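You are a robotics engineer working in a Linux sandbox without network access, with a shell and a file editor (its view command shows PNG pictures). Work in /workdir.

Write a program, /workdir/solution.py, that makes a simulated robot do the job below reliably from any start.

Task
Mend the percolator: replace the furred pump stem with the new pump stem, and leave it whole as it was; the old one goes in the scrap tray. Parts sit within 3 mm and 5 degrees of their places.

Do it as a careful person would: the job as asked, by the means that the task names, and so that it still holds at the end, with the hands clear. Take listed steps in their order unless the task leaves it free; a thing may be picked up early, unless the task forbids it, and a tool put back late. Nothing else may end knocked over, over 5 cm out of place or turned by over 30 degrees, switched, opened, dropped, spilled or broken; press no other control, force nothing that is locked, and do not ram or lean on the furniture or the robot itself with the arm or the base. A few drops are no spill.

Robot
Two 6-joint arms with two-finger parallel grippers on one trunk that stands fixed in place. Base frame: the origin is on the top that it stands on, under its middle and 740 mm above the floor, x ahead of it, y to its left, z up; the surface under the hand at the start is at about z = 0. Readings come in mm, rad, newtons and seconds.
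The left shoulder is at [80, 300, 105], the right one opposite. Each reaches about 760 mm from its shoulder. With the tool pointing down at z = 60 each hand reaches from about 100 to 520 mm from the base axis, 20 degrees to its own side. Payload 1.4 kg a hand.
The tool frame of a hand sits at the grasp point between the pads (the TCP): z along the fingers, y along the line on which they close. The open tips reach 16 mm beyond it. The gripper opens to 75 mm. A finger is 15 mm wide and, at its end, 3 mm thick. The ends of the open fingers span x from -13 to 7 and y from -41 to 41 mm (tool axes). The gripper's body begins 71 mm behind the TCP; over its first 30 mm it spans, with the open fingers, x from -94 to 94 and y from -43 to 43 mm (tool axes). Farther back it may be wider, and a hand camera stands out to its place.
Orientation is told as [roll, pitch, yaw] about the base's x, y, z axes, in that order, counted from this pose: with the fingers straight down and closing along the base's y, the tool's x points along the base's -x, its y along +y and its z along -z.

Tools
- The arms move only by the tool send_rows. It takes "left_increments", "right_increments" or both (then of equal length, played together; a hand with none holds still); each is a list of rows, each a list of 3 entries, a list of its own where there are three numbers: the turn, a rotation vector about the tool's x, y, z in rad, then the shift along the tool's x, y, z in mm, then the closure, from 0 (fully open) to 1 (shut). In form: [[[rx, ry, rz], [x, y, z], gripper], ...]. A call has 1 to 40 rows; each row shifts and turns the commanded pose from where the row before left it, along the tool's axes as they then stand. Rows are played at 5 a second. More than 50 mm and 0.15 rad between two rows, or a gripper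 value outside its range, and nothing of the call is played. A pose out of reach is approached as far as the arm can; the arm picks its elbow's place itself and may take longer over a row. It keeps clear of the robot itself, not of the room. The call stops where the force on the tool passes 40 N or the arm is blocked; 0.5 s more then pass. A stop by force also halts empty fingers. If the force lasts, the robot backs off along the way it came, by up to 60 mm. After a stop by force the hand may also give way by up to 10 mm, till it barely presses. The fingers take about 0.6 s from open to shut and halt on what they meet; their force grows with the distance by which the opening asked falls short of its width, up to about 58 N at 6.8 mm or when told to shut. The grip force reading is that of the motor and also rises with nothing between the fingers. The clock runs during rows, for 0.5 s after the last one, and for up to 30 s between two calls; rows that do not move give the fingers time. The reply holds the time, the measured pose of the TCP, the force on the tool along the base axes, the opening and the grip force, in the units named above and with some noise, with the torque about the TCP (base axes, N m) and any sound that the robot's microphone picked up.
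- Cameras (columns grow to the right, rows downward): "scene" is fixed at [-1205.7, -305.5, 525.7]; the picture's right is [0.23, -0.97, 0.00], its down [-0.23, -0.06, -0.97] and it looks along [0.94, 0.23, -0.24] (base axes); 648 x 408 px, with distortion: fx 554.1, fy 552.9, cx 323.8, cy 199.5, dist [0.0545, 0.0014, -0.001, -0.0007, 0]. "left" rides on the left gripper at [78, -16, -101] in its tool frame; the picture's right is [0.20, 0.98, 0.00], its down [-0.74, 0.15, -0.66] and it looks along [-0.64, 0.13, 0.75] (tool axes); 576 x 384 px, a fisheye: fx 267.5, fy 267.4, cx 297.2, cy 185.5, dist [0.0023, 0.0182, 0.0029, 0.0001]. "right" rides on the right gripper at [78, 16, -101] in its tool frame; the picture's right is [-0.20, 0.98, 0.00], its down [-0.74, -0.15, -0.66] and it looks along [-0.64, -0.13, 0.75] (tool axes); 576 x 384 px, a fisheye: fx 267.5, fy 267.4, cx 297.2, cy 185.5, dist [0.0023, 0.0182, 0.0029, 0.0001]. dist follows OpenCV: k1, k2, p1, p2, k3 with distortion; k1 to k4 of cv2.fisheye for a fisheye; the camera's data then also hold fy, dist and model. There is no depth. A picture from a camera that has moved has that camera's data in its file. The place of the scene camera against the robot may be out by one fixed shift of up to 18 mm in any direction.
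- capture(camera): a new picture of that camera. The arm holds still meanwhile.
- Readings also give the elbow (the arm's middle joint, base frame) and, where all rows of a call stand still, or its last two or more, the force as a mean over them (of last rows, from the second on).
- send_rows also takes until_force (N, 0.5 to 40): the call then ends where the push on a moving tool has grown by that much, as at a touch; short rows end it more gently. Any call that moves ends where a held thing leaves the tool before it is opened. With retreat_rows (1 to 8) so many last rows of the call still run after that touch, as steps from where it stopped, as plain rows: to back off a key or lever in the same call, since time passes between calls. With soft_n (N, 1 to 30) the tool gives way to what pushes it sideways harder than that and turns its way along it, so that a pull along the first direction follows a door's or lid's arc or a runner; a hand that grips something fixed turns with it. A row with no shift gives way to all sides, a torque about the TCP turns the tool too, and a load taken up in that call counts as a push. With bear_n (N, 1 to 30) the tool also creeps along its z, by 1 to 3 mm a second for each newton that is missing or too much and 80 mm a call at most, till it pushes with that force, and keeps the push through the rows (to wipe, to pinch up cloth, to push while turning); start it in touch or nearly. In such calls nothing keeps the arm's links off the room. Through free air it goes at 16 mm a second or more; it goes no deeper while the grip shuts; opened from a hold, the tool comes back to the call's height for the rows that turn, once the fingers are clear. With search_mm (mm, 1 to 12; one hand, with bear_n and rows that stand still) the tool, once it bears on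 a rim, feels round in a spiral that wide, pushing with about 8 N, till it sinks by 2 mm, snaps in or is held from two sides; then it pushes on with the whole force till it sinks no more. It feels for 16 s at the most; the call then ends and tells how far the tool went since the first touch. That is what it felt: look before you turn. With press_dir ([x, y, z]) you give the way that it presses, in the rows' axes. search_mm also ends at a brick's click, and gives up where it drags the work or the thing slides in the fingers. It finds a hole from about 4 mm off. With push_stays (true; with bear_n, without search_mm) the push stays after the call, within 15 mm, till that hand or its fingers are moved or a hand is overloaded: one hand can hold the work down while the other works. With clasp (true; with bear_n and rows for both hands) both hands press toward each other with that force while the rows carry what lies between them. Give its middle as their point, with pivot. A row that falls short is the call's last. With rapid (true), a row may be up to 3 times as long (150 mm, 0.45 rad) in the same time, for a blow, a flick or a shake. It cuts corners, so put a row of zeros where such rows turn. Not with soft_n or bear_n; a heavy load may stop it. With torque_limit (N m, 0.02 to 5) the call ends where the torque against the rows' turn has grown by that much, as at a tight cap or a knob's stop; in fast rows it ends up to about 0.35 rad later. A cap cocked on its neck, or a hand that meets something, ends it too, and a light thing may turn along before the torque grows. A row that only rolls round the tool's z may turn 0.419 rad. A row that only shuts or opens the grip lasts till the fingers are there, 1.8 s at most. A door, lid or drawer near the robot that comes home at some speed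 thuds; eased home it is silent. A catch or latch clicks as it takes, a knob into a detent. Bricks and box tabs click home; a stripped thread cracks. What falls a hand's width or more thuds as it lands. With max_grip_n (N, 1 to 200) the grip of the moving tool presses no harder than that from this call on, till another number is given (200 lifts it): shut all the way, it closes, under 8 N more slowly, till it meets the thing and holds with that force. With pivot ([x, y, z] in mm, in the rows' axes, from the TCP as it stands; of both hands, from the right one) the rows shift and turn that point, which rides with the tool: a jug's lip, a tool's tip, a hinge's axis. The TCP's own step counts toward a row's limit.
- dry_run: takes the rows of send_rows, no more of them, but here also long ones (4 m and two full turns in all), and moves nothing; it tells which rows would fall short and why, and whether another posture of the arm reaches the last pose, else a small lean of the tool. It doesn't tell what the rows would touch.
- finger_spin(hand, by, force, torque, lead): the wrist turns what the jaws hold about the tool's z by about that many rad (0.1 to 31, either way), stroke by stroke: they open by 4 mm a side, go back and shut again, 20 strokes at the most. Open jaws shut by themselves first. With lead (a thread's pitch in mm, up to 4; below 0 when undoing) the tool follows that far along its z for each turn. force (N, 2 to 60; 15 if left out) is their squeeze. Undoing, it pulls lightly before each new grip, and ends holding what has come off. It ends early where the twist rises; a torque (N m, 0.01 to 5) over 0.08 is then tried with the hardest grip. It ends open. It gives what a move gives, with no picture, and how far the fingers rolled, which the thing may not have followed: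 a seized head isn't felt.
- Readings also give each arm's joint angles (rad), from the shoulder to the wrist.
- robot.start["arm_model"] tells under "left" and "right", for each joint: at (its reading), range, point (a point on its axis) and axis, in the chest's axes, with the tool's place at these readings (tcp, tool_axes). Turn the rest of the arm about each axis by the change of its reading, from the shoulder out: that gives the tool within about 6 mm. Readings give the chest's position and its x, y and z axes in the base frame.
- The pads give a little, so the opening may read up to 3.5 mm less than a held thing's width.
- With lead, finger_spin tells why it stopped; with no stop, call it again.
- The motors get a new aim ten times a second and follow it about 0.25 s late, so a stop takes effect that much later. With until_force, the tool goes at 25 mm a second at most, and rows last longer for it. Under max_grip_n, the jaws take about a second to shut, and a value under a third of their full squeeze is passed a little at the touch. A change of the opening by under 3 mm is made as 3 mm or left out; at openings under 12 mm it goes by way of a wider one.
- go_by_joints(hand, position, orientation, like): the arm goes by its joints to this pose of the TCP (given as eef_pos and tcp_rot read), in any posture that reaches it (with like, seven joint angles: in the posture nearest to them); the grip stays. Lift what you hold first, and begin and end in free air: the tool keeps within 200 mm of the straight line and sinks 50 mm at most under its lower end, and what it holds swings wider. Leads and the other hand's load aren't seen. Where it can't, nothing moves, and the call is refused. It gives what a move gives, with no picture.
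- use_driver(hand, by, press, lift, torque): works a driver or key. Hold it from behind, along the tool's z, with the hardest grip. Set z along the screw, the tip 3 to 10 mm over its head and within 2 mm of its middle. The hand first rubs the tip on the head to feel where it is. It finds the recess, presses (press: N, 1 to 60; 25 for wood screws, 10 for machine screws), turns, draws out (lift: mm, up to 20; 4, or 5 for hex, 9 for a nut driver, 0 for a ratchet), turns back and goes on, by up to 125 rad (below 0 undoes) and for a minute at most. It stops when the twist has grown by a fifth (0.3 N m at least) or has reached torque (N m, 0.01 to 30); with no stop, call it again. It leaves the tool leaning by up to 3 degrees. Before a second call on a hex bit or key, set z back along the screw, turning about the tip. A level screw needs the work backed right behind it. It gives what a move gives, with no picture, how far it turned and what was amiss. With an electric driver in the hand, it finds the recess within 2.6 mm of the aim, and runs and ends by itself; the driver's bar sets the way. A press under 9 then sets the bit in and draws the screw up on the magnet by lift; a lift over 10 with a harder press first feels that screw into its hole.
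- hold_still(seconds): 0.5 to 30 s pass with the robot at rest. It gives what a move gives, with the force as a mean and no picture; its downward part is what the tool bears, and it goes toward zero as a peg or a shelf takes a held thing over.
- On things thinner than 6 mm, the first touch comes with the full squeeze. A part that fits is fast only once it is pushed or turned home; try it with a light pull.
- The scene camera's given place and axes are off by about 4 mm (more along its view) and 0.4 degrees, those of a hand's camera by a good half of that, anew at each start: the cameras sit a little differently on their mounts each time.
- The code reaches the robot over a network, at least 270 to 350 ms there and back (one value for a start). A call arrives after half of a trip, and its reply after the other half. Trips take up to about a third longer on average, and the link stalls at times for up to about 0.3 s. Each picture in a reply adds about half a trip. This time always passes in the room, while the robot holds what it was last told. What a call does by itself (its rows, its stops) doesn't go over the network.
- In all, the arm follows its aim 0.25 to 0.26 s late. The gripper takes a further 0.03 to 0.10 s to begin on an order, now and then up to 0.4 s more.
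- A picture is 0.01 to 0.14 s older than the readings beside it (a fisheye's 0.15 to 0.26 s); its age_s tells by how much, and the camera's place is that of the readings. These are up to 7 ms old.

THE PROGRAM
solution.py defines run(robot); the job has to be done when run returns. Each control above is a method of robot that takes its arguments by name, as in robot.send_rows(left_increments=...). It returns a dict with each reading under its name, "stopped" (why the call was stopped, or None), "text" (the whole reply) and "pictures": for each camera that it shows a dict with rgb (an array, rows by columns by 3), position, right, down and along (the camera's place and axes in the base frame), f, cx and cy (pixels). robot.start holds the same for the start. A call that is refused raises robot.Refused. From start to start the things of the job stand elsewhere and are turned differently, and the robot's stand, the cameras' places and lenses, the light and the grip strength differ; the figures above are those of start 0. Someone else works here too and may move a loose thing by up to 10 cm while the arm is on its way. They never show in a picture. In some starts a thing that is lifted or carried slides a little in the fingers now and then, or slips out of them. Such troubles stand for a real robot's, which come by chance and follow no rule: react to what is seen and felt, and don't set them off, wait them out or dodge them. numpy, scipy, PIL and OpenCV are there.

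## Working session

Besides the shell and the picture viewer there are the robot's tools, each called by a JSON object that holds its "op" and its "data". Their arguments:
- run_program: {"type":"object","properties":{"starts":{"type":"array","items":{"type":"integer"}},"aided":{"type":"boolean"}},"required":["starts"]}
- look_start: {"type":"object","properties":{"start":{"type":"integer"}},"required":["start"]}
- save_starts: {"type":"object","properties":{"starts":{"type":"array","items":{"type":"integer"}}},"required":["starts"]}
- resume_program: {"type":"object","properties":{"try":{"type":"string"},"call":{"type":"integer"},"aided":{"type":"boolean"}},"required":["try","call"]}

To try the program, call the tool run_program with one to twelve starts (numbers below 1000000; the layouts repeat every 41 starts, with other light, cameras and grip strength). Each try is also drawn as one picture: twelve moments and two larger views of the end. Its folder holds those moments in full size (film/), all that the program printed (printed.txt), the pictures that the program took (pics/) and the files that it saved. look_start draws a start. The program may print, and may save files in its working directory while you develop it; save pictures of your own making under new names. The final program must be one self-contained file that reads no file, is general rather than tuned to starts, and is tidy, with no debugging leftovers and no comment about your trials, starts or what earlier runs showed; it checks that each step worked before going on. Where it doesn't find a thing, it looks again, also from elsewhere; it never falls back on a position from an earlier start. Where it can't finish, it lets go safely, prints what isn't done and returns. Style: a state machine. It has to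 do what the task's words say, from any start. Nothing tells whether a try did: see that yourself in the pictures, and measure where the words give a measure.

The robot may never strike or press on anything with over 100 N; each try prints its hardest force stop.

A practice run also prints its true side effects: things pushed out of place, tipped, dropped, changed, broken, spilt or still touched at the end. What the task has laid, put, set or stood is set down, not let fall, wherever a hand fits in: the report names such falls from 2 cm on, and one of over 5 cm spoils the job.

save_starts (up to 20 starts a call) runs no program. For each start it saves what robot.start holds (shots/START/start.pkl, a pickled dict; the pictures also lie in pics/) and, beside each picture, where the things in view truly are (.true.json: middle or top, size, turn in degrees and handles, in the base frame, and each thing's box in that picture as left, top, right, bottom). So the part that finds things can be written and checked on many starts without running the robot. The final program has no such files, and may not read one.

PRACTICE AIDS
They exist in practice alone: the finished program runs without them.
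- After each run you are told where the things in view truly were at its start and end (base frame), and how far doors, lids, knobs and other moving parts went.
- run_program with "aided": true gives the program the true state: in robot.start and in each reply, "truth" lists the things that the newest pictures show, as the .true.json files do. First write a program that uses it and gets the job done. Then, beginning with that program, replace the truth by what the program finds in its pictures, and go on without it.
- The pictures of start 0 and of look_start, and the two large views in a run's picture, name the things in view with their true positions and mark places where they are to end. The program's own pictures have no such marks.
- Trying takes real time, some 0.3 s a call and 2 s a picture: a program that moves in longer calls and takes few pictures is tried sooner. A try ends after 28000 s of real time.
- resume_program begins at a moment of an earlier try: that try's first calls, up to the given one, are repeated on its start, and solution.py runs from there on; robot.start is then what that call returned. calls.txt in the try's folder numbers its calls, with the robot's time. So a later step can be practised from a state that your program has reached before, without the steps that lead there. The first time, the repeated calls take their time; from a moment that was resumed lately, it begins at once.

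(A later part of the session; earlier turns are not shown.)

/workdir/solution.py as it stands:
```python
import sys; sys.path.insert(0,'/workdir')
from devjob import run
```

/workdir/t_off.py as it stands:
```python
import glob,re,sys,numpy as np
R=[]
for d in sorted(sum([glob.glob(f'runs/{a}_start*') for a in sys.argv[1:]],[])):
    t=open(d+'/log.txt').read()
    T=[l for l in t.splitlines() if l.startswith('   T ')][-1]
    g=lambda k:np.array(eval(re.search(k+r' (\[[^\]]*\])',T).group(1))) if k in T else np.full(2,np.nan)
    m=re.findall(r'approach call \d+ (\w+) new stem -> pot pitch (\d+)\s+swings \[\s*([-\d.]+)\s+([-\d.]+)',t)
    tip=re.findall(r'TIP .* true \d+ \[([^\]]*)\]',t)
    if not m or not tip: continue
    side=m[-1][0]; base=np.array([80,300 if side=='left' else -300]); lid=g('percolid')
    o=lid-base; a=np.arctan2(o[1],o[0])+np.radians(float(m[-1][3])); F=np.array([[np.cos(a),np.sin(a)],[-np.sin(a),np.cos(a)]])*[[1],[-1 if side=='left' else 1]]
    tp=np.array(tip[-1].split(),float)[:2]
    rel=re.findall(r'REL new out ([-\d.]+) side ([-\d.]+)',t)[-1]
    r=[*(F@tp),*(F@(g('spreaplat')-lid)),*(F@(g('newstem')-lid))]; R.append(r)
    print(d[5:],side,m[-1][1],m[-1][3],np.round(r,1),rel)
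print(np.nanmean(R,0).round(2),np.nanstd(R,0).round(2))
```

```bash
cd /workdir && cp good_087.py solution.py && for s in $(seq 284 295); do echo -n "$s "; grep "^   T " runs/088_start$s/log.txt | tail -1 | sed -E 's/, /,/g; s/\.0//g' | tr '|' '\n' | grep -E "percolid|spreaplat|grounbask|baskespri|newstem|furrestem" | tr -d '\n' | cut -c1-260; echo; done; grep -n -B12 -A3 "leans in the pot" runs/088_start295/log.txt | grep -v capture | cut -c1-330; python t_off.py 088 | tail -15
```

```text
284    T newstem [189,11] [4,141] t0  percolid [188,12] [119,166] t0  spreaplat [190,11] [115,130] t0  furrestem [403,-301] [4,141] t0  grounbask [189,11] [75,115] t0  baskespri [188,13] [59,75] t0

285  newstem [248,84] [4,141] t0  percolid [247,84] [119,166] t0  spreaplat [247,84] [115,130] t0  furrestem [362,-166] [4,141] t0  grounbask [247,84] [75,115] t0  baskespri [248,84] [59,75] t0

286  newstem [245,130] [4,141] t0  percolid [244,128] [119,166] t0  spreaplat [245,130] [115,130] t0  furrestem [406,-197] [4,141] t0  grounbask [246,130] [75,115] t0  baskespri [245,129] [59,75] t0

287  newstem [407,166] [4,141] t0  spreaplat [407,167] [115,130] t0  percolid [406,166] [119,166] t0  furrestem [211,-143] [4,141] t0  grounbask [407,168] [75,115] t0  baskespri [406,167] [59,75] t0

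288  newstem [376,176] [4,141] t0  spreaplat [376,175] [115,130] t0  percolid [375,176] [119,166] t0  furrestem [405,-200] [4,141] t0  grounbask [375,175] [75,115] t0  baskespri [376,177] [59,75] t0

289  newstem [284,68] [4,141] t0  percolid [283,67] [119,166] t0  spreaplat [284,68] [115,130] t0  furrestem [370,-271] [4,141] t0  grounbask [283,68] [75,115] t0  baskespri [284,67] [59,75] t0

290  newstem [312,132] [4,141] t0  percolid [311,133] [119,166] t0  spreaplat [312,133] [115,130] t0  furrestem [320,-229] [4,141] t0  grounbask [311,133] [75,115] t0  baskespri [312,132] [59,75] t0

291  newstem [282,124] [4,141] t0  percolid [281,123] [119,166] t0  spreaplat [282,124] [115,130] t0  furrestem [407,-202] [4,141] t0  grounbask [282,124] [75,115] t0  baskespri [281,124] [59,75] t0

292  newstem [431,194] [4,141] t0  spreaplat [431,194] [115,130] t0  percolid [430,193] [119,166] t0  furrestem [211,-150] [4,141] t0  grounbask [431,194] [75,115] t0  baskespri [430,193] [59,75] t0

293  newstem [316,154] [4,141] t0  percolid [316,153] [119,166] t0  spreaplat [317,154] [115,130] t0  furrestem [406,-199] [4,141] t0  grounbask [316,154] [75,115] t0  baskespri [316,155] [59,75] t0

294  spreaplat [264,106] [115,130] t0  percolid [262,106] [119,166] t0  furrestem [348,-147] [4,141] t0  newstem [264,106] [4,141] t0  grounbask [262,106] [75,115] t0  baskespri [261,106] [59,75] t0

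295  newstem [207,-22] [4,141] t0  spreaplat [207,-22] [115,130] t0  percolid [206,-21] [119,166] t0  furrestem [404,-300] [4,141] t0  grounbask [207,-21] [75,115] t0  baskespri [207,-21] [59,75] t0

405-227 send l 4  t 494.6 [212.9, 17.5, 223.2] F [-0.9, -0.3, -0.7] w 74.8 0.1
407-   search_s POT [206.5 -16.   -0.8] lean [0. 0.] q 0.87 err [-4.9  3.2 -0.8] tilt 0
408-   fit_stan BASKET [209.6 -17.3  76.5] lean [-3.5  1. ] q 0.81 err [-1.4  1.7  3.5] tilt 4
409-== check_lean call 228
410-229 send l 5  t 497.2 [253.6, 77.4, 221.8] F [-0.2, -0.4, -0.6] w 74.8 0.2
412-231 send l 6  t 499.8 [143.4, 21.0, 222.8] F [0.5, 0.5, 0.4] w 74.8 0.2
414-   fit_stan POT [206.3 -14.5  -0.5] lean [ 1.1 -1.1] q 0.85 err [-5.   4.7 -0.5] tilt 0
415-   fit_lean BASKET [209.  -17.2  76.8] lean [-3.8  1.4] q 0.73 err [-2.   1.8  3.8] tilt 4
416-   TIP [-4.8  2.5] q 0.73 true 4 [1.7 0.2 3. ]
417:!!  check_lean Trouble('the new stem leans in the pot')
418-CHECKPOINT 232 call 232
419-   T percopot [210.0, -25.0] [0.0, 125.0] t0 | newstem [213.0, -19.0] [3.0, 146.0] t4 | spreaplat [394.0, 482.0] [0.0, 15.0] t0 | percolid [253.0, 492.0] [0.0, 47.0] t0 | scraptray [400.0, -300.0] [0.0, 28.0] t0 | furrestem [343.0, 98.0] [0.0, 137.0] t0 | grounbask [211.0, -19.0] [73.0, 120.0] t4 | baskespri [213.0, -20.0] [
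420-== recover call 232
088_start284 left 35 0. [ 1.6 -0.8  1.6 -1.5  1.3 -0.6] ('0.8', '-0.2')
088_start285 left 35 0. [ 1.6 -0.9  0.   0.   0.6 -0.8] ('2.0', '1.2')
088_start286 left 35 0. [-0.1 -0.8 -0.8 -2.1 -0.8 -2.1] ('3.5', '0.9')
088_start287 left 35 0. [ 2.4 -1.   0.5 -1.3  0.9 -0.4] ('2.1', '0.8')
088_start288 left 35 0. [ 1.4 -0.6  1.3  0.5  0.9 -0.4] ('1.4', '-0.1')
088_start289 left 35 0. [-0.  -1.2 -0.1 -1.4 -0.1 -1.4] ('0.1', '-0.4')
088_start290 left 35 0. [ 1.7  0.5  0.8 -0.6  1.4  0.2] ('-0.2', '0.8')
088_start291 left 35 0. [ 1.1 -1.8  0.1 -1.4  0.1 -1.4] ('-0.8', '-0.6')
088_start292 left 35 0. [ 1.  -1.4  0.7 -1.2  0.7 -1.2] ('2.2', '-1.6')
088_start293 left 35 0. [-0.3 -1.   0.3 -1.4 -0.5 -0.8] ('1.8', '1.0')
088_start294 left 35 0. [ 0.8 -1.6  1.4 -1.5  1.4 -1.5] ('-0.1', '-0.1')
088_start295 right 35 0. [-0.  -1.9 -0.5 -1.3 -0.5 -1.3] ('2.3', '-1.3')
[ 0.93 -1.03  0.45 -1.1   0.45 -0.98] [0.83 0.6  0.72 0.7  0.75 0.61]
```

```bash
cd /workdir && cmp solution.py good_087.py && sed -n 1,40p solution.py && grep -n "#" solution.py | cut -c1-170 && grep -n -iE "print\(|trial|\bstart [0-9]|debug|TODO|earlier run|practice" solution.py; awk 'length>120' solution.py | wc -l
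```

```text
"""Replaces the pump stem of a percolator."""

import contextlib
import itertools
from functools import lru_cache

import cv2
import numpy as np
from scipy import ndimage
from scipy.sparse import coo_matrix
from scipy.sparse.csgraph import connected_components
from scipy.spatial import cKDTree
from scipy.spatial.transform import Rotation

# The gripper in the tool frame (mm); a finger's y counts from its pad.
FINGERTIP_CORNERS = np.array([[5.7, -39.5, 16.0], [5.7, 39.5, 16.0]])
FINGER_SOLIDS = [
    [(6, 0, 16), (6, 3, 16), (-4, 0, 16), (-4, 2, 16), (7, 0, 0), (7, 6, 0), (-13, 0, 0), (-13, 3, 0)],
    [(7, 0, 0), (7, 6, 0), (-13, 0, 0), (11, 0, -52), (11, 25, -52), (-62, 0, -58), (11, 25, -70), (11, 0, -70)],
]
PALM_SOLID = [(x, y, z) for x in (-45, 34) for y in (-46, 46) for z in (-71, -100)]
# Balls (x, y, z, radius) that cover a finger from its tip to its heel, and the rest of the hand.
FINGER_BALLS = np.array([(1, 2, 11, 5), (-3, 3, 0, 9), (-8, 5, -15, 13), (-2, 10, -33, 13), (-24, 6, -33, 13),
                         (-1, 12, -55, 15), (-28, 10, -55, 15), (-54, 6, -58, 15), (-80, 4, -67, 13)], float)
HAND_BALLS = np.array([(x, y, -88, 22) for x in (-26, 16) for y in (-28, 28)]
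                      + [(0, 0, z, 34) for z in (-118, -150, -186)] + [(55, 0, -120, 16), (86, 0, -110, 28)], float)
# The pole between the arms, as (radius, height) corners, and the plate under each arm.
POLE = [(50, 0), (50, 45), (38, 50), (38, 100), (22, 110), (22, 600)]
BASE_PLATE = (70.0, 200.0, 15.0)

UP = np.array([0.0, 0.0, 1.0])
FINGERS_DOWN = np.diag([-1.0, 1.0, -1.0])

FOUND = 0.5  # the share of a shape's edges that has to fit a picture
SOUND_ERROR = 0.55  # pixels by which features may miss after a good calibration
SURVEY_VIEWS = [  # degrees inward, radius, height, pitch, swing, roll
    (0, 270, 230, 25, 0, 0), (-40, 220, 210, 15, 0, 0), (-10, 200, 205, 15, 0, -25), (20, 260, 260, 35, -25, 20),
    (30, 200, 205, 15, 0, 0), (45, 270, 235, 25, 25, -25), (55, 200, 280, 40, 0, 0), (60, 190, 205, 15, 0, 25),
    (85, 180, 205, 15, 0, 0), (35, 280, 225, 22, 0, 0)]

15:# The gripper in the tool frame (mm); a finger's y counts from its pad.
22:# Balls (x, y, z, radius) that cover a finger from its tip to its heel, and the rest of the hand.
27:# The pole between the arms, as (radius, height) corners, and the plate under each arm.
34:FOUND = 0.5  # the share of a shape's edges that has to fit a picture
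35:SOUND_ERROR = 0.55  # pixels by which features may miss after a good calibration
36:SURVEY_VIEWS = [  # degrees inward, radius, height, pitch, swing, roll
137:    SAG = np.radians([0, 0.05, 0.09, 0.4, 0.65, 0])  # rad for each N m of the links' weight
393:    kinship = np.sqrt(200 / len(view))  # the features' errors aren't independent
657:# Middle lines of the pot's handle and spout (mm from its axis towards the handle, height).
661:BEAD = Shape(outline=[(0, -8), (8, -8), (8, 8), (0, 8)], rings=[])  # a short piece of either
848:    WIDE = 25.0  # mm of clearance that need no bettering
858:        self.other_radii[-14:-7] += 25  # the robot keeps wide of an upper arm
1220:        self.sides = 12 if shape is SPRING else 2  # from how many the hand can come when it lies
1224:        self.shifted = False  # it was moved only to have it handier
1225:        self.astray = False  # it may not be quite in its seat or place
1227:        self.correction = np.zeros(3)  # what a failed try has taught about the aim at its seat
1459:        self.brace = None  # where the other hand holds the pot meanwhile
1518:    DEPTH = 13.0  # mm by which the fingertips pass the rim
1563:    MOST_TILT = 26.0  # degrees from which a part tips onto its base by itself
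1568:        self.snags = []  # poses of the tool at which a step has failed
1591:        flattest = 70 if host is None else 35 if part is bench.lid else 50  # a flat push on the lid slides the pot
1827:WORK_AREA = (np.array([230.0, 0.0, 0.0]), 420.0)  # middle and reach
1828:FAR_DROP = 1.8  # mm by which things look lower from afar than from near by
1829:SIDE_LEAD = -0.4  # mm inward of its host's axis at which a held part is aimed
1830:# Shifts of the aim (mm outward, sideways) from one try at a seat to the next.
1846:        self.grip = None  # the held part's pose in the tool frame
1847:        self.holder = None  # the arm that is at the pot's handle
1848:        self.target = None  # where the held part's base is to end
1849:        self.threaded = np.zeros(3)  # how the spring's stem looked from the hand that took the spring off it
1870:    # Moving about
1942:    # Looking
2111:    # States
1860:                print(f"{state.__name__}: {trouble}")
1868:        print("Not done: " + "; ".join(undone) if undone else "The percolator is mended.")
0
```

{"op": "run_program", "data": {"starts": [296,297,298,299,300,301,302,303,304,305,306,307]}}

```text
start 296: the program ran to its end; ended at 624 s after 292 calls; force stops 0; side effects: none; picture: runs/089_start296/film.png
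truly, at the start (base frame, mm): percolator pot middle [282.0, 138.0, 63.0], turned -144.0 degrees; new pump stem middle [246.0, -100.0, 69.0], turned 9.0 degrees; percolator lid middle [286.0, 141.0, 143.0], turned -144.0 degrees; perc scrap top [400.0, -200.0, 4.0], turned -90.0 degrees; scrap tray middle [400.0, -200.0, 14.0], turned -90.0 degrees; percolator leaflet middle [607.0, 261.0, 133.0], turned -71.0 degrees; coffee can middle [720.0, -400.0, 70.0], turned -100.0 degrees
truly, at the end (base frame, mm): percolator pot middle [281.0, 138.0, 63.0], turned -145.0 degrees; new pump stem middle [286.0, 143.0, 73.0], turned 40.0 degrees; spreader plate middle [286.0, 143.0, 122.0], turned -146.0 degrees; percolator lid middle [285.0, 142.0, 143.0], turned -142.0 degrees; furred pump stem middle [402.0, -201.0, 73.0], turned 103.0 degrees; perc scrap top [400.0, -200.0, 4.0], turned -90.0 degrees; scrap tray middle [400.0, -200.0, 14.0], turned -90.0 degrees
The percolator is mended.

start 297: the program ran to its end; ended at 669 s after 320 calls; force stops 0; side effects: none; picture: runs/089_start297/film.png
truly, at the start (base frame, mm): percolator pot middle [371.0, 117.0, 63.0], turned -96.0 degrees; new pump stem middle [202.0, -281.0, 69.0], turned -11.0 degrees; spreader plate middle [371.0, 123.0, 122.0], turned -96.0 degrees; percolator lid middle [371.0, 123.0, 143.0], turned -96.0 degrees; furred pump stem middle [371.0, 123.0, 73.0], turned -96.0 degrees; perc scrap top [392.0, -136.0, 4.0], turned -14.0 degrees; scrap tray middle [392.0, -136.0, 14.0], turned -14.0 degrees; percolator leaflet middle [625.0, -17.0, 133.0], turned -90.0 degrees; coffee can middle [720.0, -500.0, 70.0], turned -100.0 degrees
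truly, at the end (base frame, mm): percolator pot middle [369.0, 118.0, 63.0], turned -97.0 degrees; new pump stem middle [372.0, 124.0, 73.0], turned 35.0 degrees; spreader plate middle [372.0, 123.0, 122.0], turned -99.0 degrees; percolator lid middle [370.0, 124.0, 143.0], turned -102.0 degrees; furred pump stem middle [394.0, -132.0, 73.0], turned -155.0 degrees; perc scrap top [392.0, -136.0, 4.0], turned -14.0 degrees
set_down: something slipped from the left hand
align: something slipped from the left hand
The percolator is mended.

start 298: the program ran to its end; ended at 614 s after 298 calls; force stops 0; side effects: none; picture: runs/089_start298/film.png
truly, at the start (base frame, mm): percolator pot middle [312.0, 154.0, 63.0], turned -57.0 degrees; new pump stem middle [289.0, -35.0, 69.0], turned -51.0 degrees; percolator lid middle [309.0, 159.0, 143.0], turned -57.0 degrees; perc scrap top [400.0, -200.0, 4.0], turned -90.0 degrees; scrap tray middle [400.0, -200.0, 14.0], turned -90.0 degrees; percolator leaflet middle [638.0, 266.0, 133.0], turned -101.0 degrees; coffee can middle [720.0, -400.0, 70.0], turned -100.0 degrees
truly, at the end (base frame, mm): percolator pot middle [311.0, 153.0, 63.0], turned -57.0 degrees; new pump stem middle [310.0, 158.0, 73.0], turned -24.0 degrees; spreader plate middle [310.0, 159.0, 122.0], turned -52.0 degrees; percolator lid middle [308.0, 158.0, 143.0], turned -57.0 degrees; furred pump stem middle [406.0, -200.0, 73.0], turned -155.0 degrees; perc scrap top [400.0, -200.0, 4.0], turned -90.0 degrees; scrap tray middle [400.0, -200.0, 14.0], turned -90.0 degrees
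The percolator is mended.

start 299: the program ran to its end; ended at 639 s after 295 calls; force stops 0; side effects: none; picture: runs/089_start299/film.png
truly, at the start (base frame, mm): percolator pot middle [325.0, 123.0, 63.0], turned -103.0 degrees; new pump stem middle [258.0, -171.0, 69.0], turned 133.0 degrees; percolator lid middle [326.0, 129.0, 143.0], turned -103.0 degrees; perc scrap top [400.0, -200.0, 4.0], turned -90.0 degrees; scrap tray middle [400.0, -200.0, 14.0], turned -90.0 degrees; percolator leaflet middle [599.0, 278.0, 133.0], turned -84.0 degrees; coffee can middle [720.0, -400.0, 70.0], turned -100.0 degrees
truly, at the end (base frame, mm): percolator pot middle [324.0, 124.0, 63.0], turned -104.0 degrees; new pump stem middle [327.0, 130.0, 73.0], turned 166.0 degrees; spreader plate middle [328.0, 131.0, 122.0], turned -99.0 degrees; percolator lid middle [326.0, 130.0, 143.0], turned -104.0 degrees; furred pump stem middle [409.0, -199.0, 73.0], turned 146.0 degrees; perc scrap top [400.0, -200.0, 4.0], turned -90.0 degrees; scrap tray middle [400.0, -200.0, 14.0], turned -90.0 degrees
The percolator is mended.

start 300: the program ran to its end; ended at 769 s after 341 calls; force stops 0; side effects: none; picture: runs/089_start300/film.png
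truly, at the start (base frame, mm): percolator pot middle [179.0, 152.0, 63.0], turned -99.0 degrees; new pump stem middle [66.0, -160.0, 69.0], turned -2.0 degrees; spreader plate middle [180.0, 157.0, 122.0], turned -99.0 degrees; percolator lid middle [180.0, 157.0, 143.0], turned -99.0 degrees; perc scrap top [300.0, -200.0, 4.0], turned -90.0 degrees; scrap tray middle [300.0, -200.0, 14.0], turned -90.0 degrees; percolator leaflet middle [474.0, 204.0, 133.0], turned -92.0 degrees; coffee can middle [620.0, -400.0, 70.0], turned -100.0 degrees
truly, at the end (base frame, mm): percolator pot middle [178.0, 151.0, 63.0], turned -98.0 degrees; new pump stem middle [180.0, 157.0, 73.0], turned -44.0 degrees; spreader plate middle [179.0, 157.0, 122.0], turned -98.0 degrees; percolator lid middle [179.0, 157.0, 143.0], turned -96.0 degrees; furred pump stem middle [305.0, -199.0, 73.0], turned -152.0 degrees; perc scrap top [300.0, -200.0, 4.0], turned -90.0 degrees; scrap tray middle [300.0, -200.0, 14.0], turned -90.0 degrees; percolator leaflet middle [474.0, 204.0, 133.0], turned -92.0 degrees; coffee can middle [620.0, -400.0, 70.0], turned -100.0 degrees
The percolator is mended.

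start 301: the program ran to its end; ended at 621 s after 301 calls; force stops 0; side effects: none; picture: runs/089_start301/film.png
truly, at the start (base frame, mm): percolator pot middle [348.0, 123.0, 63.0], turned -129.0 degrees; new pump stem middle [215.0, -59.0, 69.0], turned 70.0 degrees; spreader plate middle [352.0, 127.0, 122.0], turned -129.0 degrees; percolator lid middle [352.0, 127.0, 143.0], turned -129.0 degrees; furred pump stem middle [352.0, 127.0, 73.0], turned -129.0 degrees; perc scrap top [400.0, -200.0, 4.0], turned -90.0 degrees; scrap tray middle [400.0, -200.0, 14.0], turned -90.0 degrees; coffee can middle [720.0, -400.0, 70.0], turned -100.0 degrees; percolator leaflet middle [650.0, 27.0, 133.0], turned -75.0 degrees
truly, at the end (base frame, mm): percolator pot middle [349.0, 124.0, 63.0], turned -131.0 degrees; new pump stem middle [354.0, 128.0, 73.0], turned 106.0 degrees; spreader plate middle [355.0, 128.0, 122.0], turned -142.0 degrees; percolator lid middle [353.0, 128.0, 143.0], turned -133.0 degrees; furred pump stem middle [401.0, -201.0, 73.0], turned 116.0 degrees; perc scrap top [400.0, -200.0, 4.0], turned -90.0 degrees; scrap tray middle [400.0, -200.0, 14.0], turned -90.0 degrees
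set_down: something slipped from the left hand
The percolator is mended.

start 302: the program ran to its end; ended at 1061 s after 448 calls; force stops 0; side effects: none; picture: runs/089_start302/film.png
truly, at the start (base frame, mm): percolator pot middle [292.0, 134.0, 63.0], turned -146.0 degrees; new pump stem middle [208.0, -148.0, 69.0], turned -79.0 degrees; percolator lid middle [297.0, 137.0, 143.0], turned -146.0 degrees; perc scrap top [350.0, -150.0, 4.0], turned -90.0 degrees; scrap tray middle [350.0, -150.0, 14.0], turned -90.0 degrees; coffee can middle [670.0, -350.0, 70.0], turned -100.0 degrees; percolator leaflet middle [610.0, 104.0, 133.0], turned -82.0 degrees
truly, at the end (base frame, mm): percolator pot middle [290.0, 137.0, 63.0], turned -145.0 degrees; percolator lid middle [295.0, 140.0, 143.0], turned -128.0 degrees; furred pump stem middle [349.0, -151.0, 73.0], turned -167.0 degrees; perc scrap top [350.0, -150.0, 4.0], turned -90.0 degrees
set_down: something slipped from the left hand
align: something slipped from the left hand
seek: the lid isn't to be found
The percolator is mended.

start 303: the program ran to its end; ended at 725 s after 338 calls; force stops 0; side effects: none; picture: runs/089_start303/film.png
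truly, at the start (base frame, mm): percolator pot middle [346.0, 175.0, 63.0], turned -120.0 degrees; new pump stem middle [157.0, 145.0, 69.0], turned 41.0 degrees; spreader plate middle [349.0, 180.0, 122.0], turned -120.0 degrees; percolator lid middle [349.0, 180.0, 143.0], turned -120.0 degrees; furred pump stem middle [349.0, 180.0, 73.0], turned -120.0 degrees; perc scrap top [350.0, -150.0, 4.0], turned -90.0 degrees; scrap tray middle [350.0, -150.0, 14.0], turned -90.0 degrees; percolator leaflet middle [591.0, 281.0, 133.0], turned -95.0 degrees; coffee can middle [670.0, -350.0, 70.0], turned -100.0 degrees
truly, at the end (base frame, mm): percolator pot middle [345.0, 176.0, 63.0], turned -120.0 degrees; new pump stem middle [349.0, 183.0, 73.0], turned 105.0 degrees; spreader plate middle [350.0, 183.0, 122.0], turned -136.0 degrees; percolator lid middle [348.0, 181.0, 143.0], turned -116.0 degrees; furred pump stem middle [354.0, -150.0, 73.0], turned 159.0 degrees; perc scrap top [350.0, -150.0, 4.0], turned -90.0 degrees; percolator leaflet middle [591.0, 281.0, 133.0], turned -95.0 degrees
set_down: something slipped from the left hand
grasp: the lid isn't where it was
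The percolator is mended.

start 304: the program ran to its end; ended at 599 s after 288 calls; force stops 0; side effects: none; picture: runs/089_start304/film.png
truly, at the start (base frame, mm): percolator pot middle [293.0, 141.0, 63.0], turned -59.0 degrees; new pump stem middle [200.0, -67.0, 69.0], turned 80.0 degrees; percolator lid middle [290.0, 146.0, 143.0], turned -59.0 degrees; perc scrap top [400.0, -100.0, 4.0], turned -90.0 degrees; percolator leaflet middle [593.0, 349.0, 133.0], turned -94.0 degrees; scrap tray middle [400.0, -100.0, 14.0], turned -90.0 degrees; coffee can middle [720.0, -300.0, 70.0], turned -100.0 degrees
truly, at the end (base frame, mm): percolator pot middle [291.0, 142.0, 63.0], turned -60.0 degrees; new pump stem middle [289.0, 146.0, 73.0], turned 113.0 degrees; spreader plate middle [289.0, 146.0, 122.0], turned -57.0 degrees; percolator lid middle [288.0, 147.0, 143.0], turned -37.0 degrees; furred pump stem middle [402.0, -96.0, 73.0], turned -159.0 degrees; perc scrap top [400.0, -100.0, 4.0], turned -90.0 degrees; percolator leaflet middle [593.0, 349.0, 133.0], turned -94.0 degrees
set_down: something slipped from the left hand
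The percolator is mended.

start 305: the program ran to its end; ended at 616 s after 295 calls; force stops 0; side effects: none; picture: runs/089_start305/film.png
truly, at the start (base frame, mm): percolator pot middle [312.0, 83.0, 63.0], turned -102.0 degrees; percolator lid middle [314.0, 89.0, 143.0], turned -102.0 degrees; perc scrap top [400.0, -300.0, 4.0], turned -90.0 degrees; scrap tray middle [400.0, -300.0, 14.0], turned -90.0 degrees; percolator leaflet middle [579.0, 174.0, 133.0], turned -86.0 degrees; coffee can middle [720.0, -500.0, 70.0], turned -100.0 degrees
truly, at the end (base frame, mm): percolator pot middle [313.0, 84.0, 63.0], turned -103.0 degrees; new pump stem middle [316.0, 90.0, 73.0], turned -107.0 degrees; spreader plate middle [317.0, 90.0, 122.0], turned -107.0 degrees; percolator lid middle [315.0, 90.0, 143.0], turned -103.0 degrees; furred pump stem middle [404.0, -297.0, 73.0], turned 138.0 degrees; perc scrap top [400.0, -300.0, 4.0], turned -90.0 degrees; scrap tray middle [400.0, -300.0, 14.0], turned -90.0 degrees
The percolator is mended.

start 306: the program ran to its end; ended at 622 s after 295 calls; force stops 0; side effects: none; picture: runs/089_start306/film.png
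truly, at the start (base frame, mm): percolator pot middle [354.0, 175.0, 63.0], turned -76.0 degrees; new pump stem middle [81.0, 116.0, 69.0], turned 46.0 degrees; spreader plate middle [352.0, 181.0, 122.0], turned -76.0 degrees; percolator lid middle [352.0, 181.0, 143.0], turned -76.0 degrees; furred pump stem middle [352.0, 181.0, 73.0], turned -76.0 degrees; perc scrap top [350.0, -150.0, 4.0], turned -90.0 degrees; scrap tray middle [350.0, -150.0, 14.0], turned -90.0 degrees; percolator leaflet middle [607.0, 135.0, 133.0], turned -100.0 degrees; coffee can middle [670.0, -350.0, 70.0], turned -100.0 degrees
truly, at the end (base frame, mm): percolator pot middle [353.0, 176.0, 63.0], turned -77.0 degrees; new pump stem middle [351.0, 181.0, 73.0], turned 108.0 degrees; spreader plate middle [350.0, 181.0, 122.0], turned -78.0 degrees; percolator lid middle [352.0, 182.0, 143.0], turned -75.0 degrees; furred pump stem middle [353.0, -150.0, 73.0], turned -155.0 degrees; perc scrap top [350.0, -150.0, 4.0], turned -90.0 degrees
The percolator is mended.

start 307: the program ran to its end; ended at 622 s after 292 calls; force stops 0; side effects: none; picture: runs/089_start307/film.png
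truly, at the start (base frame, mm): percolator pot middle [338.0, 160.0, 63.0], turned -113.0 degrees; new pump stem middle [154.0, 42.0, 69.0], turned -32.0 degrees; spreader plate middle [340.0, 165.0, 122.0], turned -113.0 degrees; percolator lid middle [340.0, 165.0, 143.0], turned -113.0 degrees; furred pump stem middle [340.0, 165.0, 73.0], turned -113.0 degrees; perc scrap top [350.0, -150.0, 4.0], turned -90.0 degrees; scrap tray middle [350.0, -150.0, 14.0], turned -90.0 degrees; percolator leaflet middle [605.0, 202.0, 133.0], turned -77.0 degrees; coffee can middle [670.0, -350.0, 70.0], turned -100.0 degrees
truly, at the end (base frame, mm): percolator pot middle [338.0, 160.0, 63.0], turned -113.0 degrees; new pump stem middle [342.0, 166.0, 73.0], turned 14.0 degrees; spreader plate middle [342.0, 165.0, 122.0], turned -111.0 degrees; percolator lid middle [340.0, 165.0, 143.0], turned -113.0 degrees; furred pump stem middle [350.0, -149.0, 73.0], turned 138.0 degrees; perc scrap top [350.0, -150.0, 4.0], turned -90.0 degrees
grasp: the basket isn't where it was
The percolator is mended.
```

```bash
cd /workdir && ls runs/089_start302/pics | grep png | tr '\n' ' ' | sed 's/.png//g; s/_left/l/g; s/_right/r/g'; python - <<'EOF'
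import glob,cv2,numpy as np
F=sorted(glob.glob('runs/089_start302/pics/*.png'))[23:]
ims=[]
for f in F:
    im=cv2.resize(cv2.imread(f),(192,128),interpolation=cv2.INTER_AREA); cv2.putText(im,f.split('/')[-1][:5],(2,12),0,0.42,(0,255,255),1); ims.append(im)
while len(ims)%10: ims.append(0*ims[0])
cv2.imwrite('v/m.png',np.vstack([np.hstack(ims[i:i+10]) for i in range(0,len(ims),10)]))
EOF
```

```text
000l 000r 000_scene 003l 006l 008l 011l 013l 016l 018l 021l 023l 026l 031r 034r 036r 039r 041r 044r 046r 049r 051r 054r 060r 063r 067l 073l 083l 094l 096l 098l 101l 103l 112l 114l 121l 124l 126l 134l 136l 143l 145l 147l 153l 156l 162l 164l 167l 169l 174l 177l 179l 181l 191l 198l 200l 202l 213l 215l 217l 230l 233l 235l 244l 246l 249l 262l 264l 266l 268l 270l 277l 279l 281l 291l 294l 301l 303l 315l 317l 319l 325l 329l 331l 333l 335l 337l 342r 347l 349l 351l 353l 355l 357l 359l 361l 366r 372r 376l 378l 380l 382l 385l 387l 389l 393r 395r 397r 402l 404l 408r 413l 415l 417l 419l 423r 428l 430l 432l 434l 449l 451l 453l 459l 461l 463l 476l 478l 480l 488l 490l 492l 499l 
```

View /workdir/v/m.png

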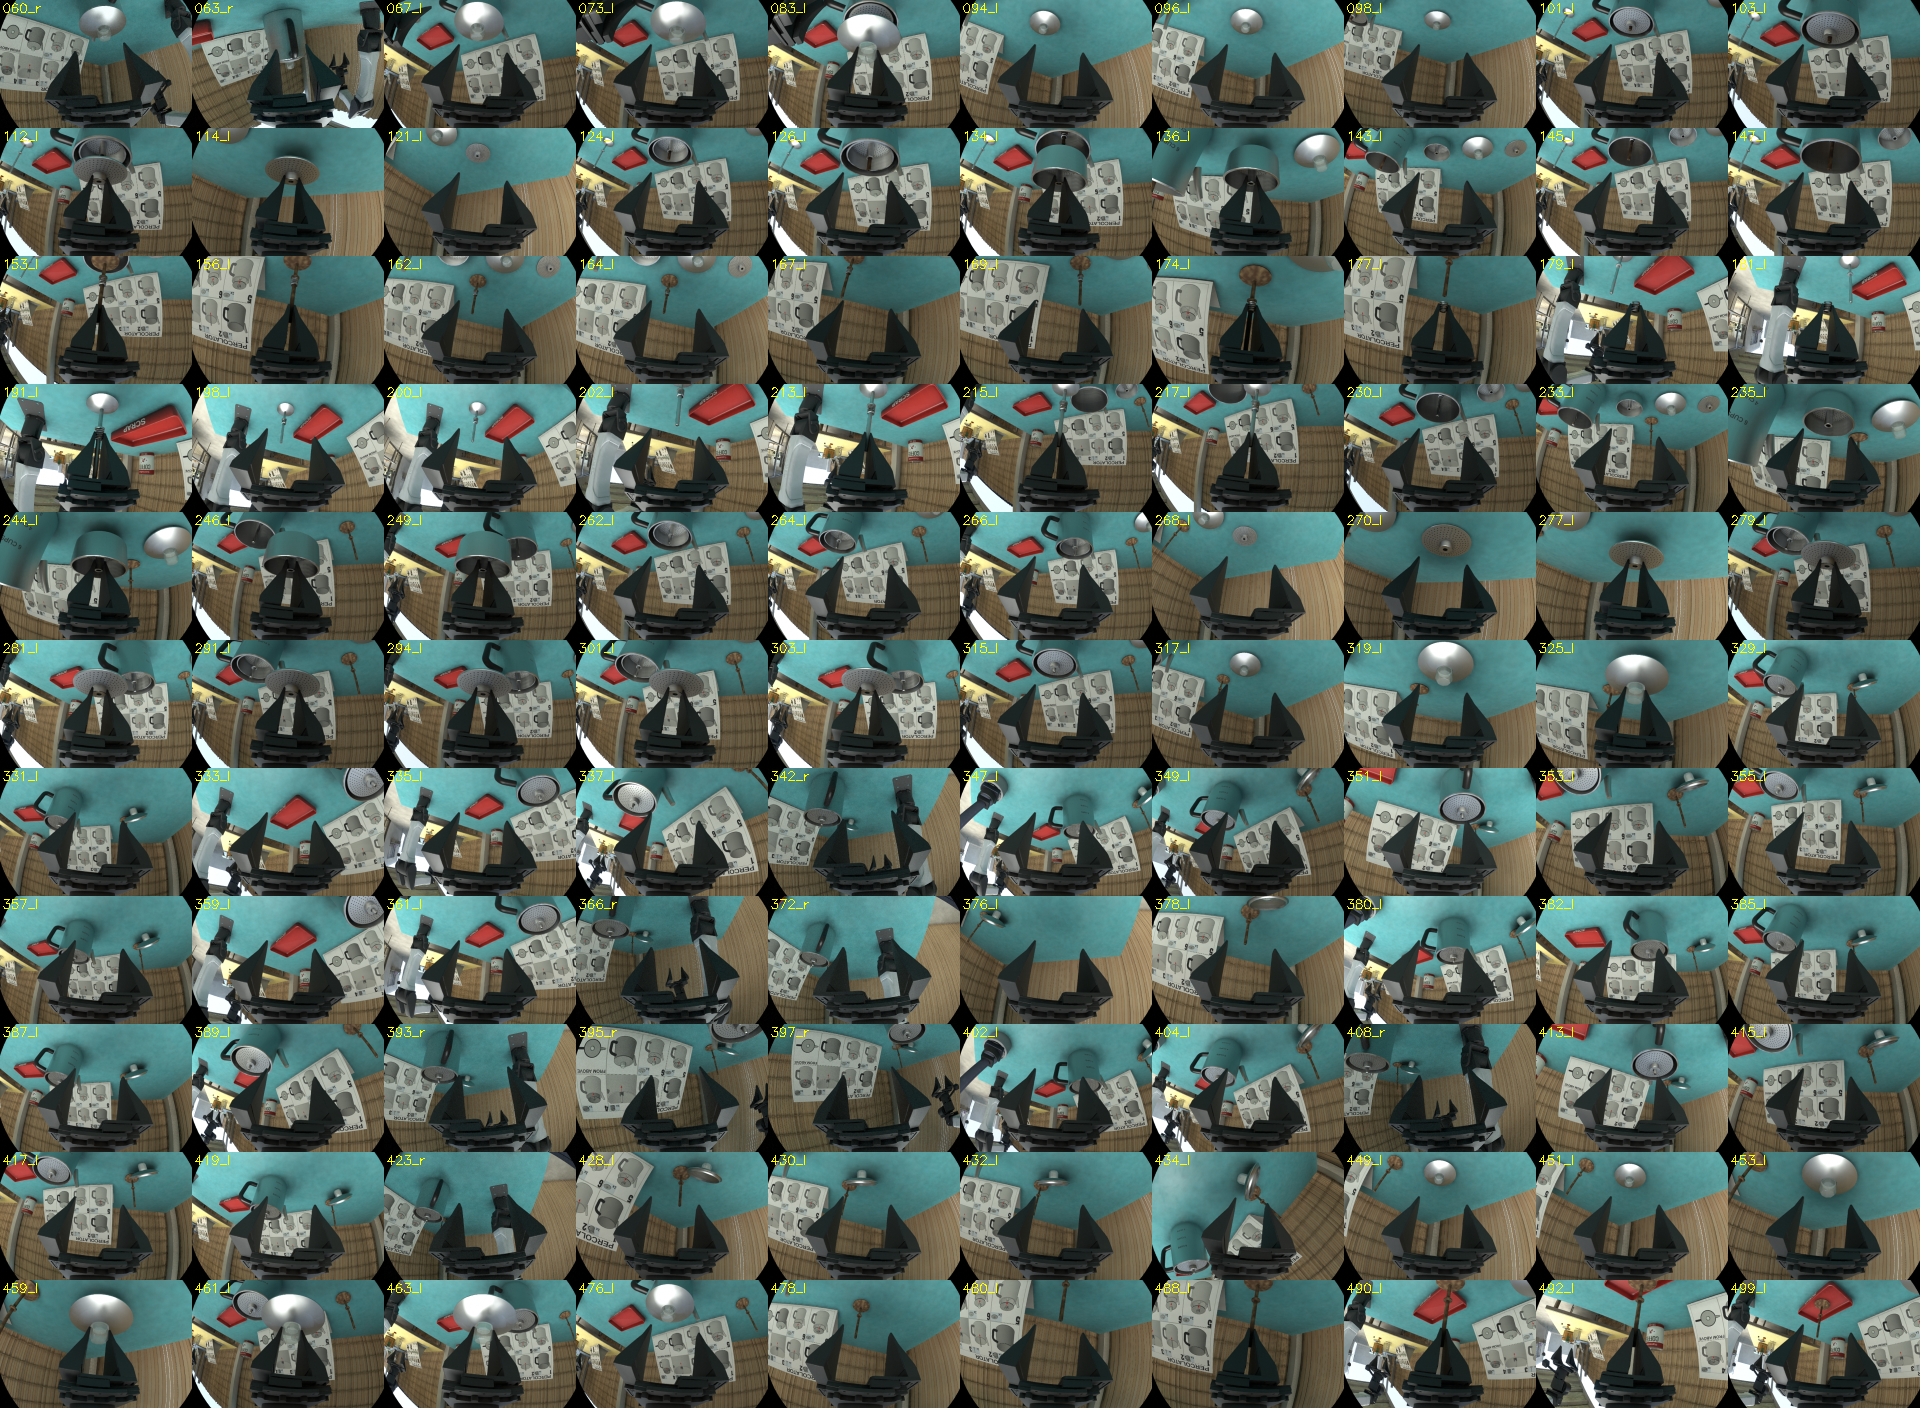

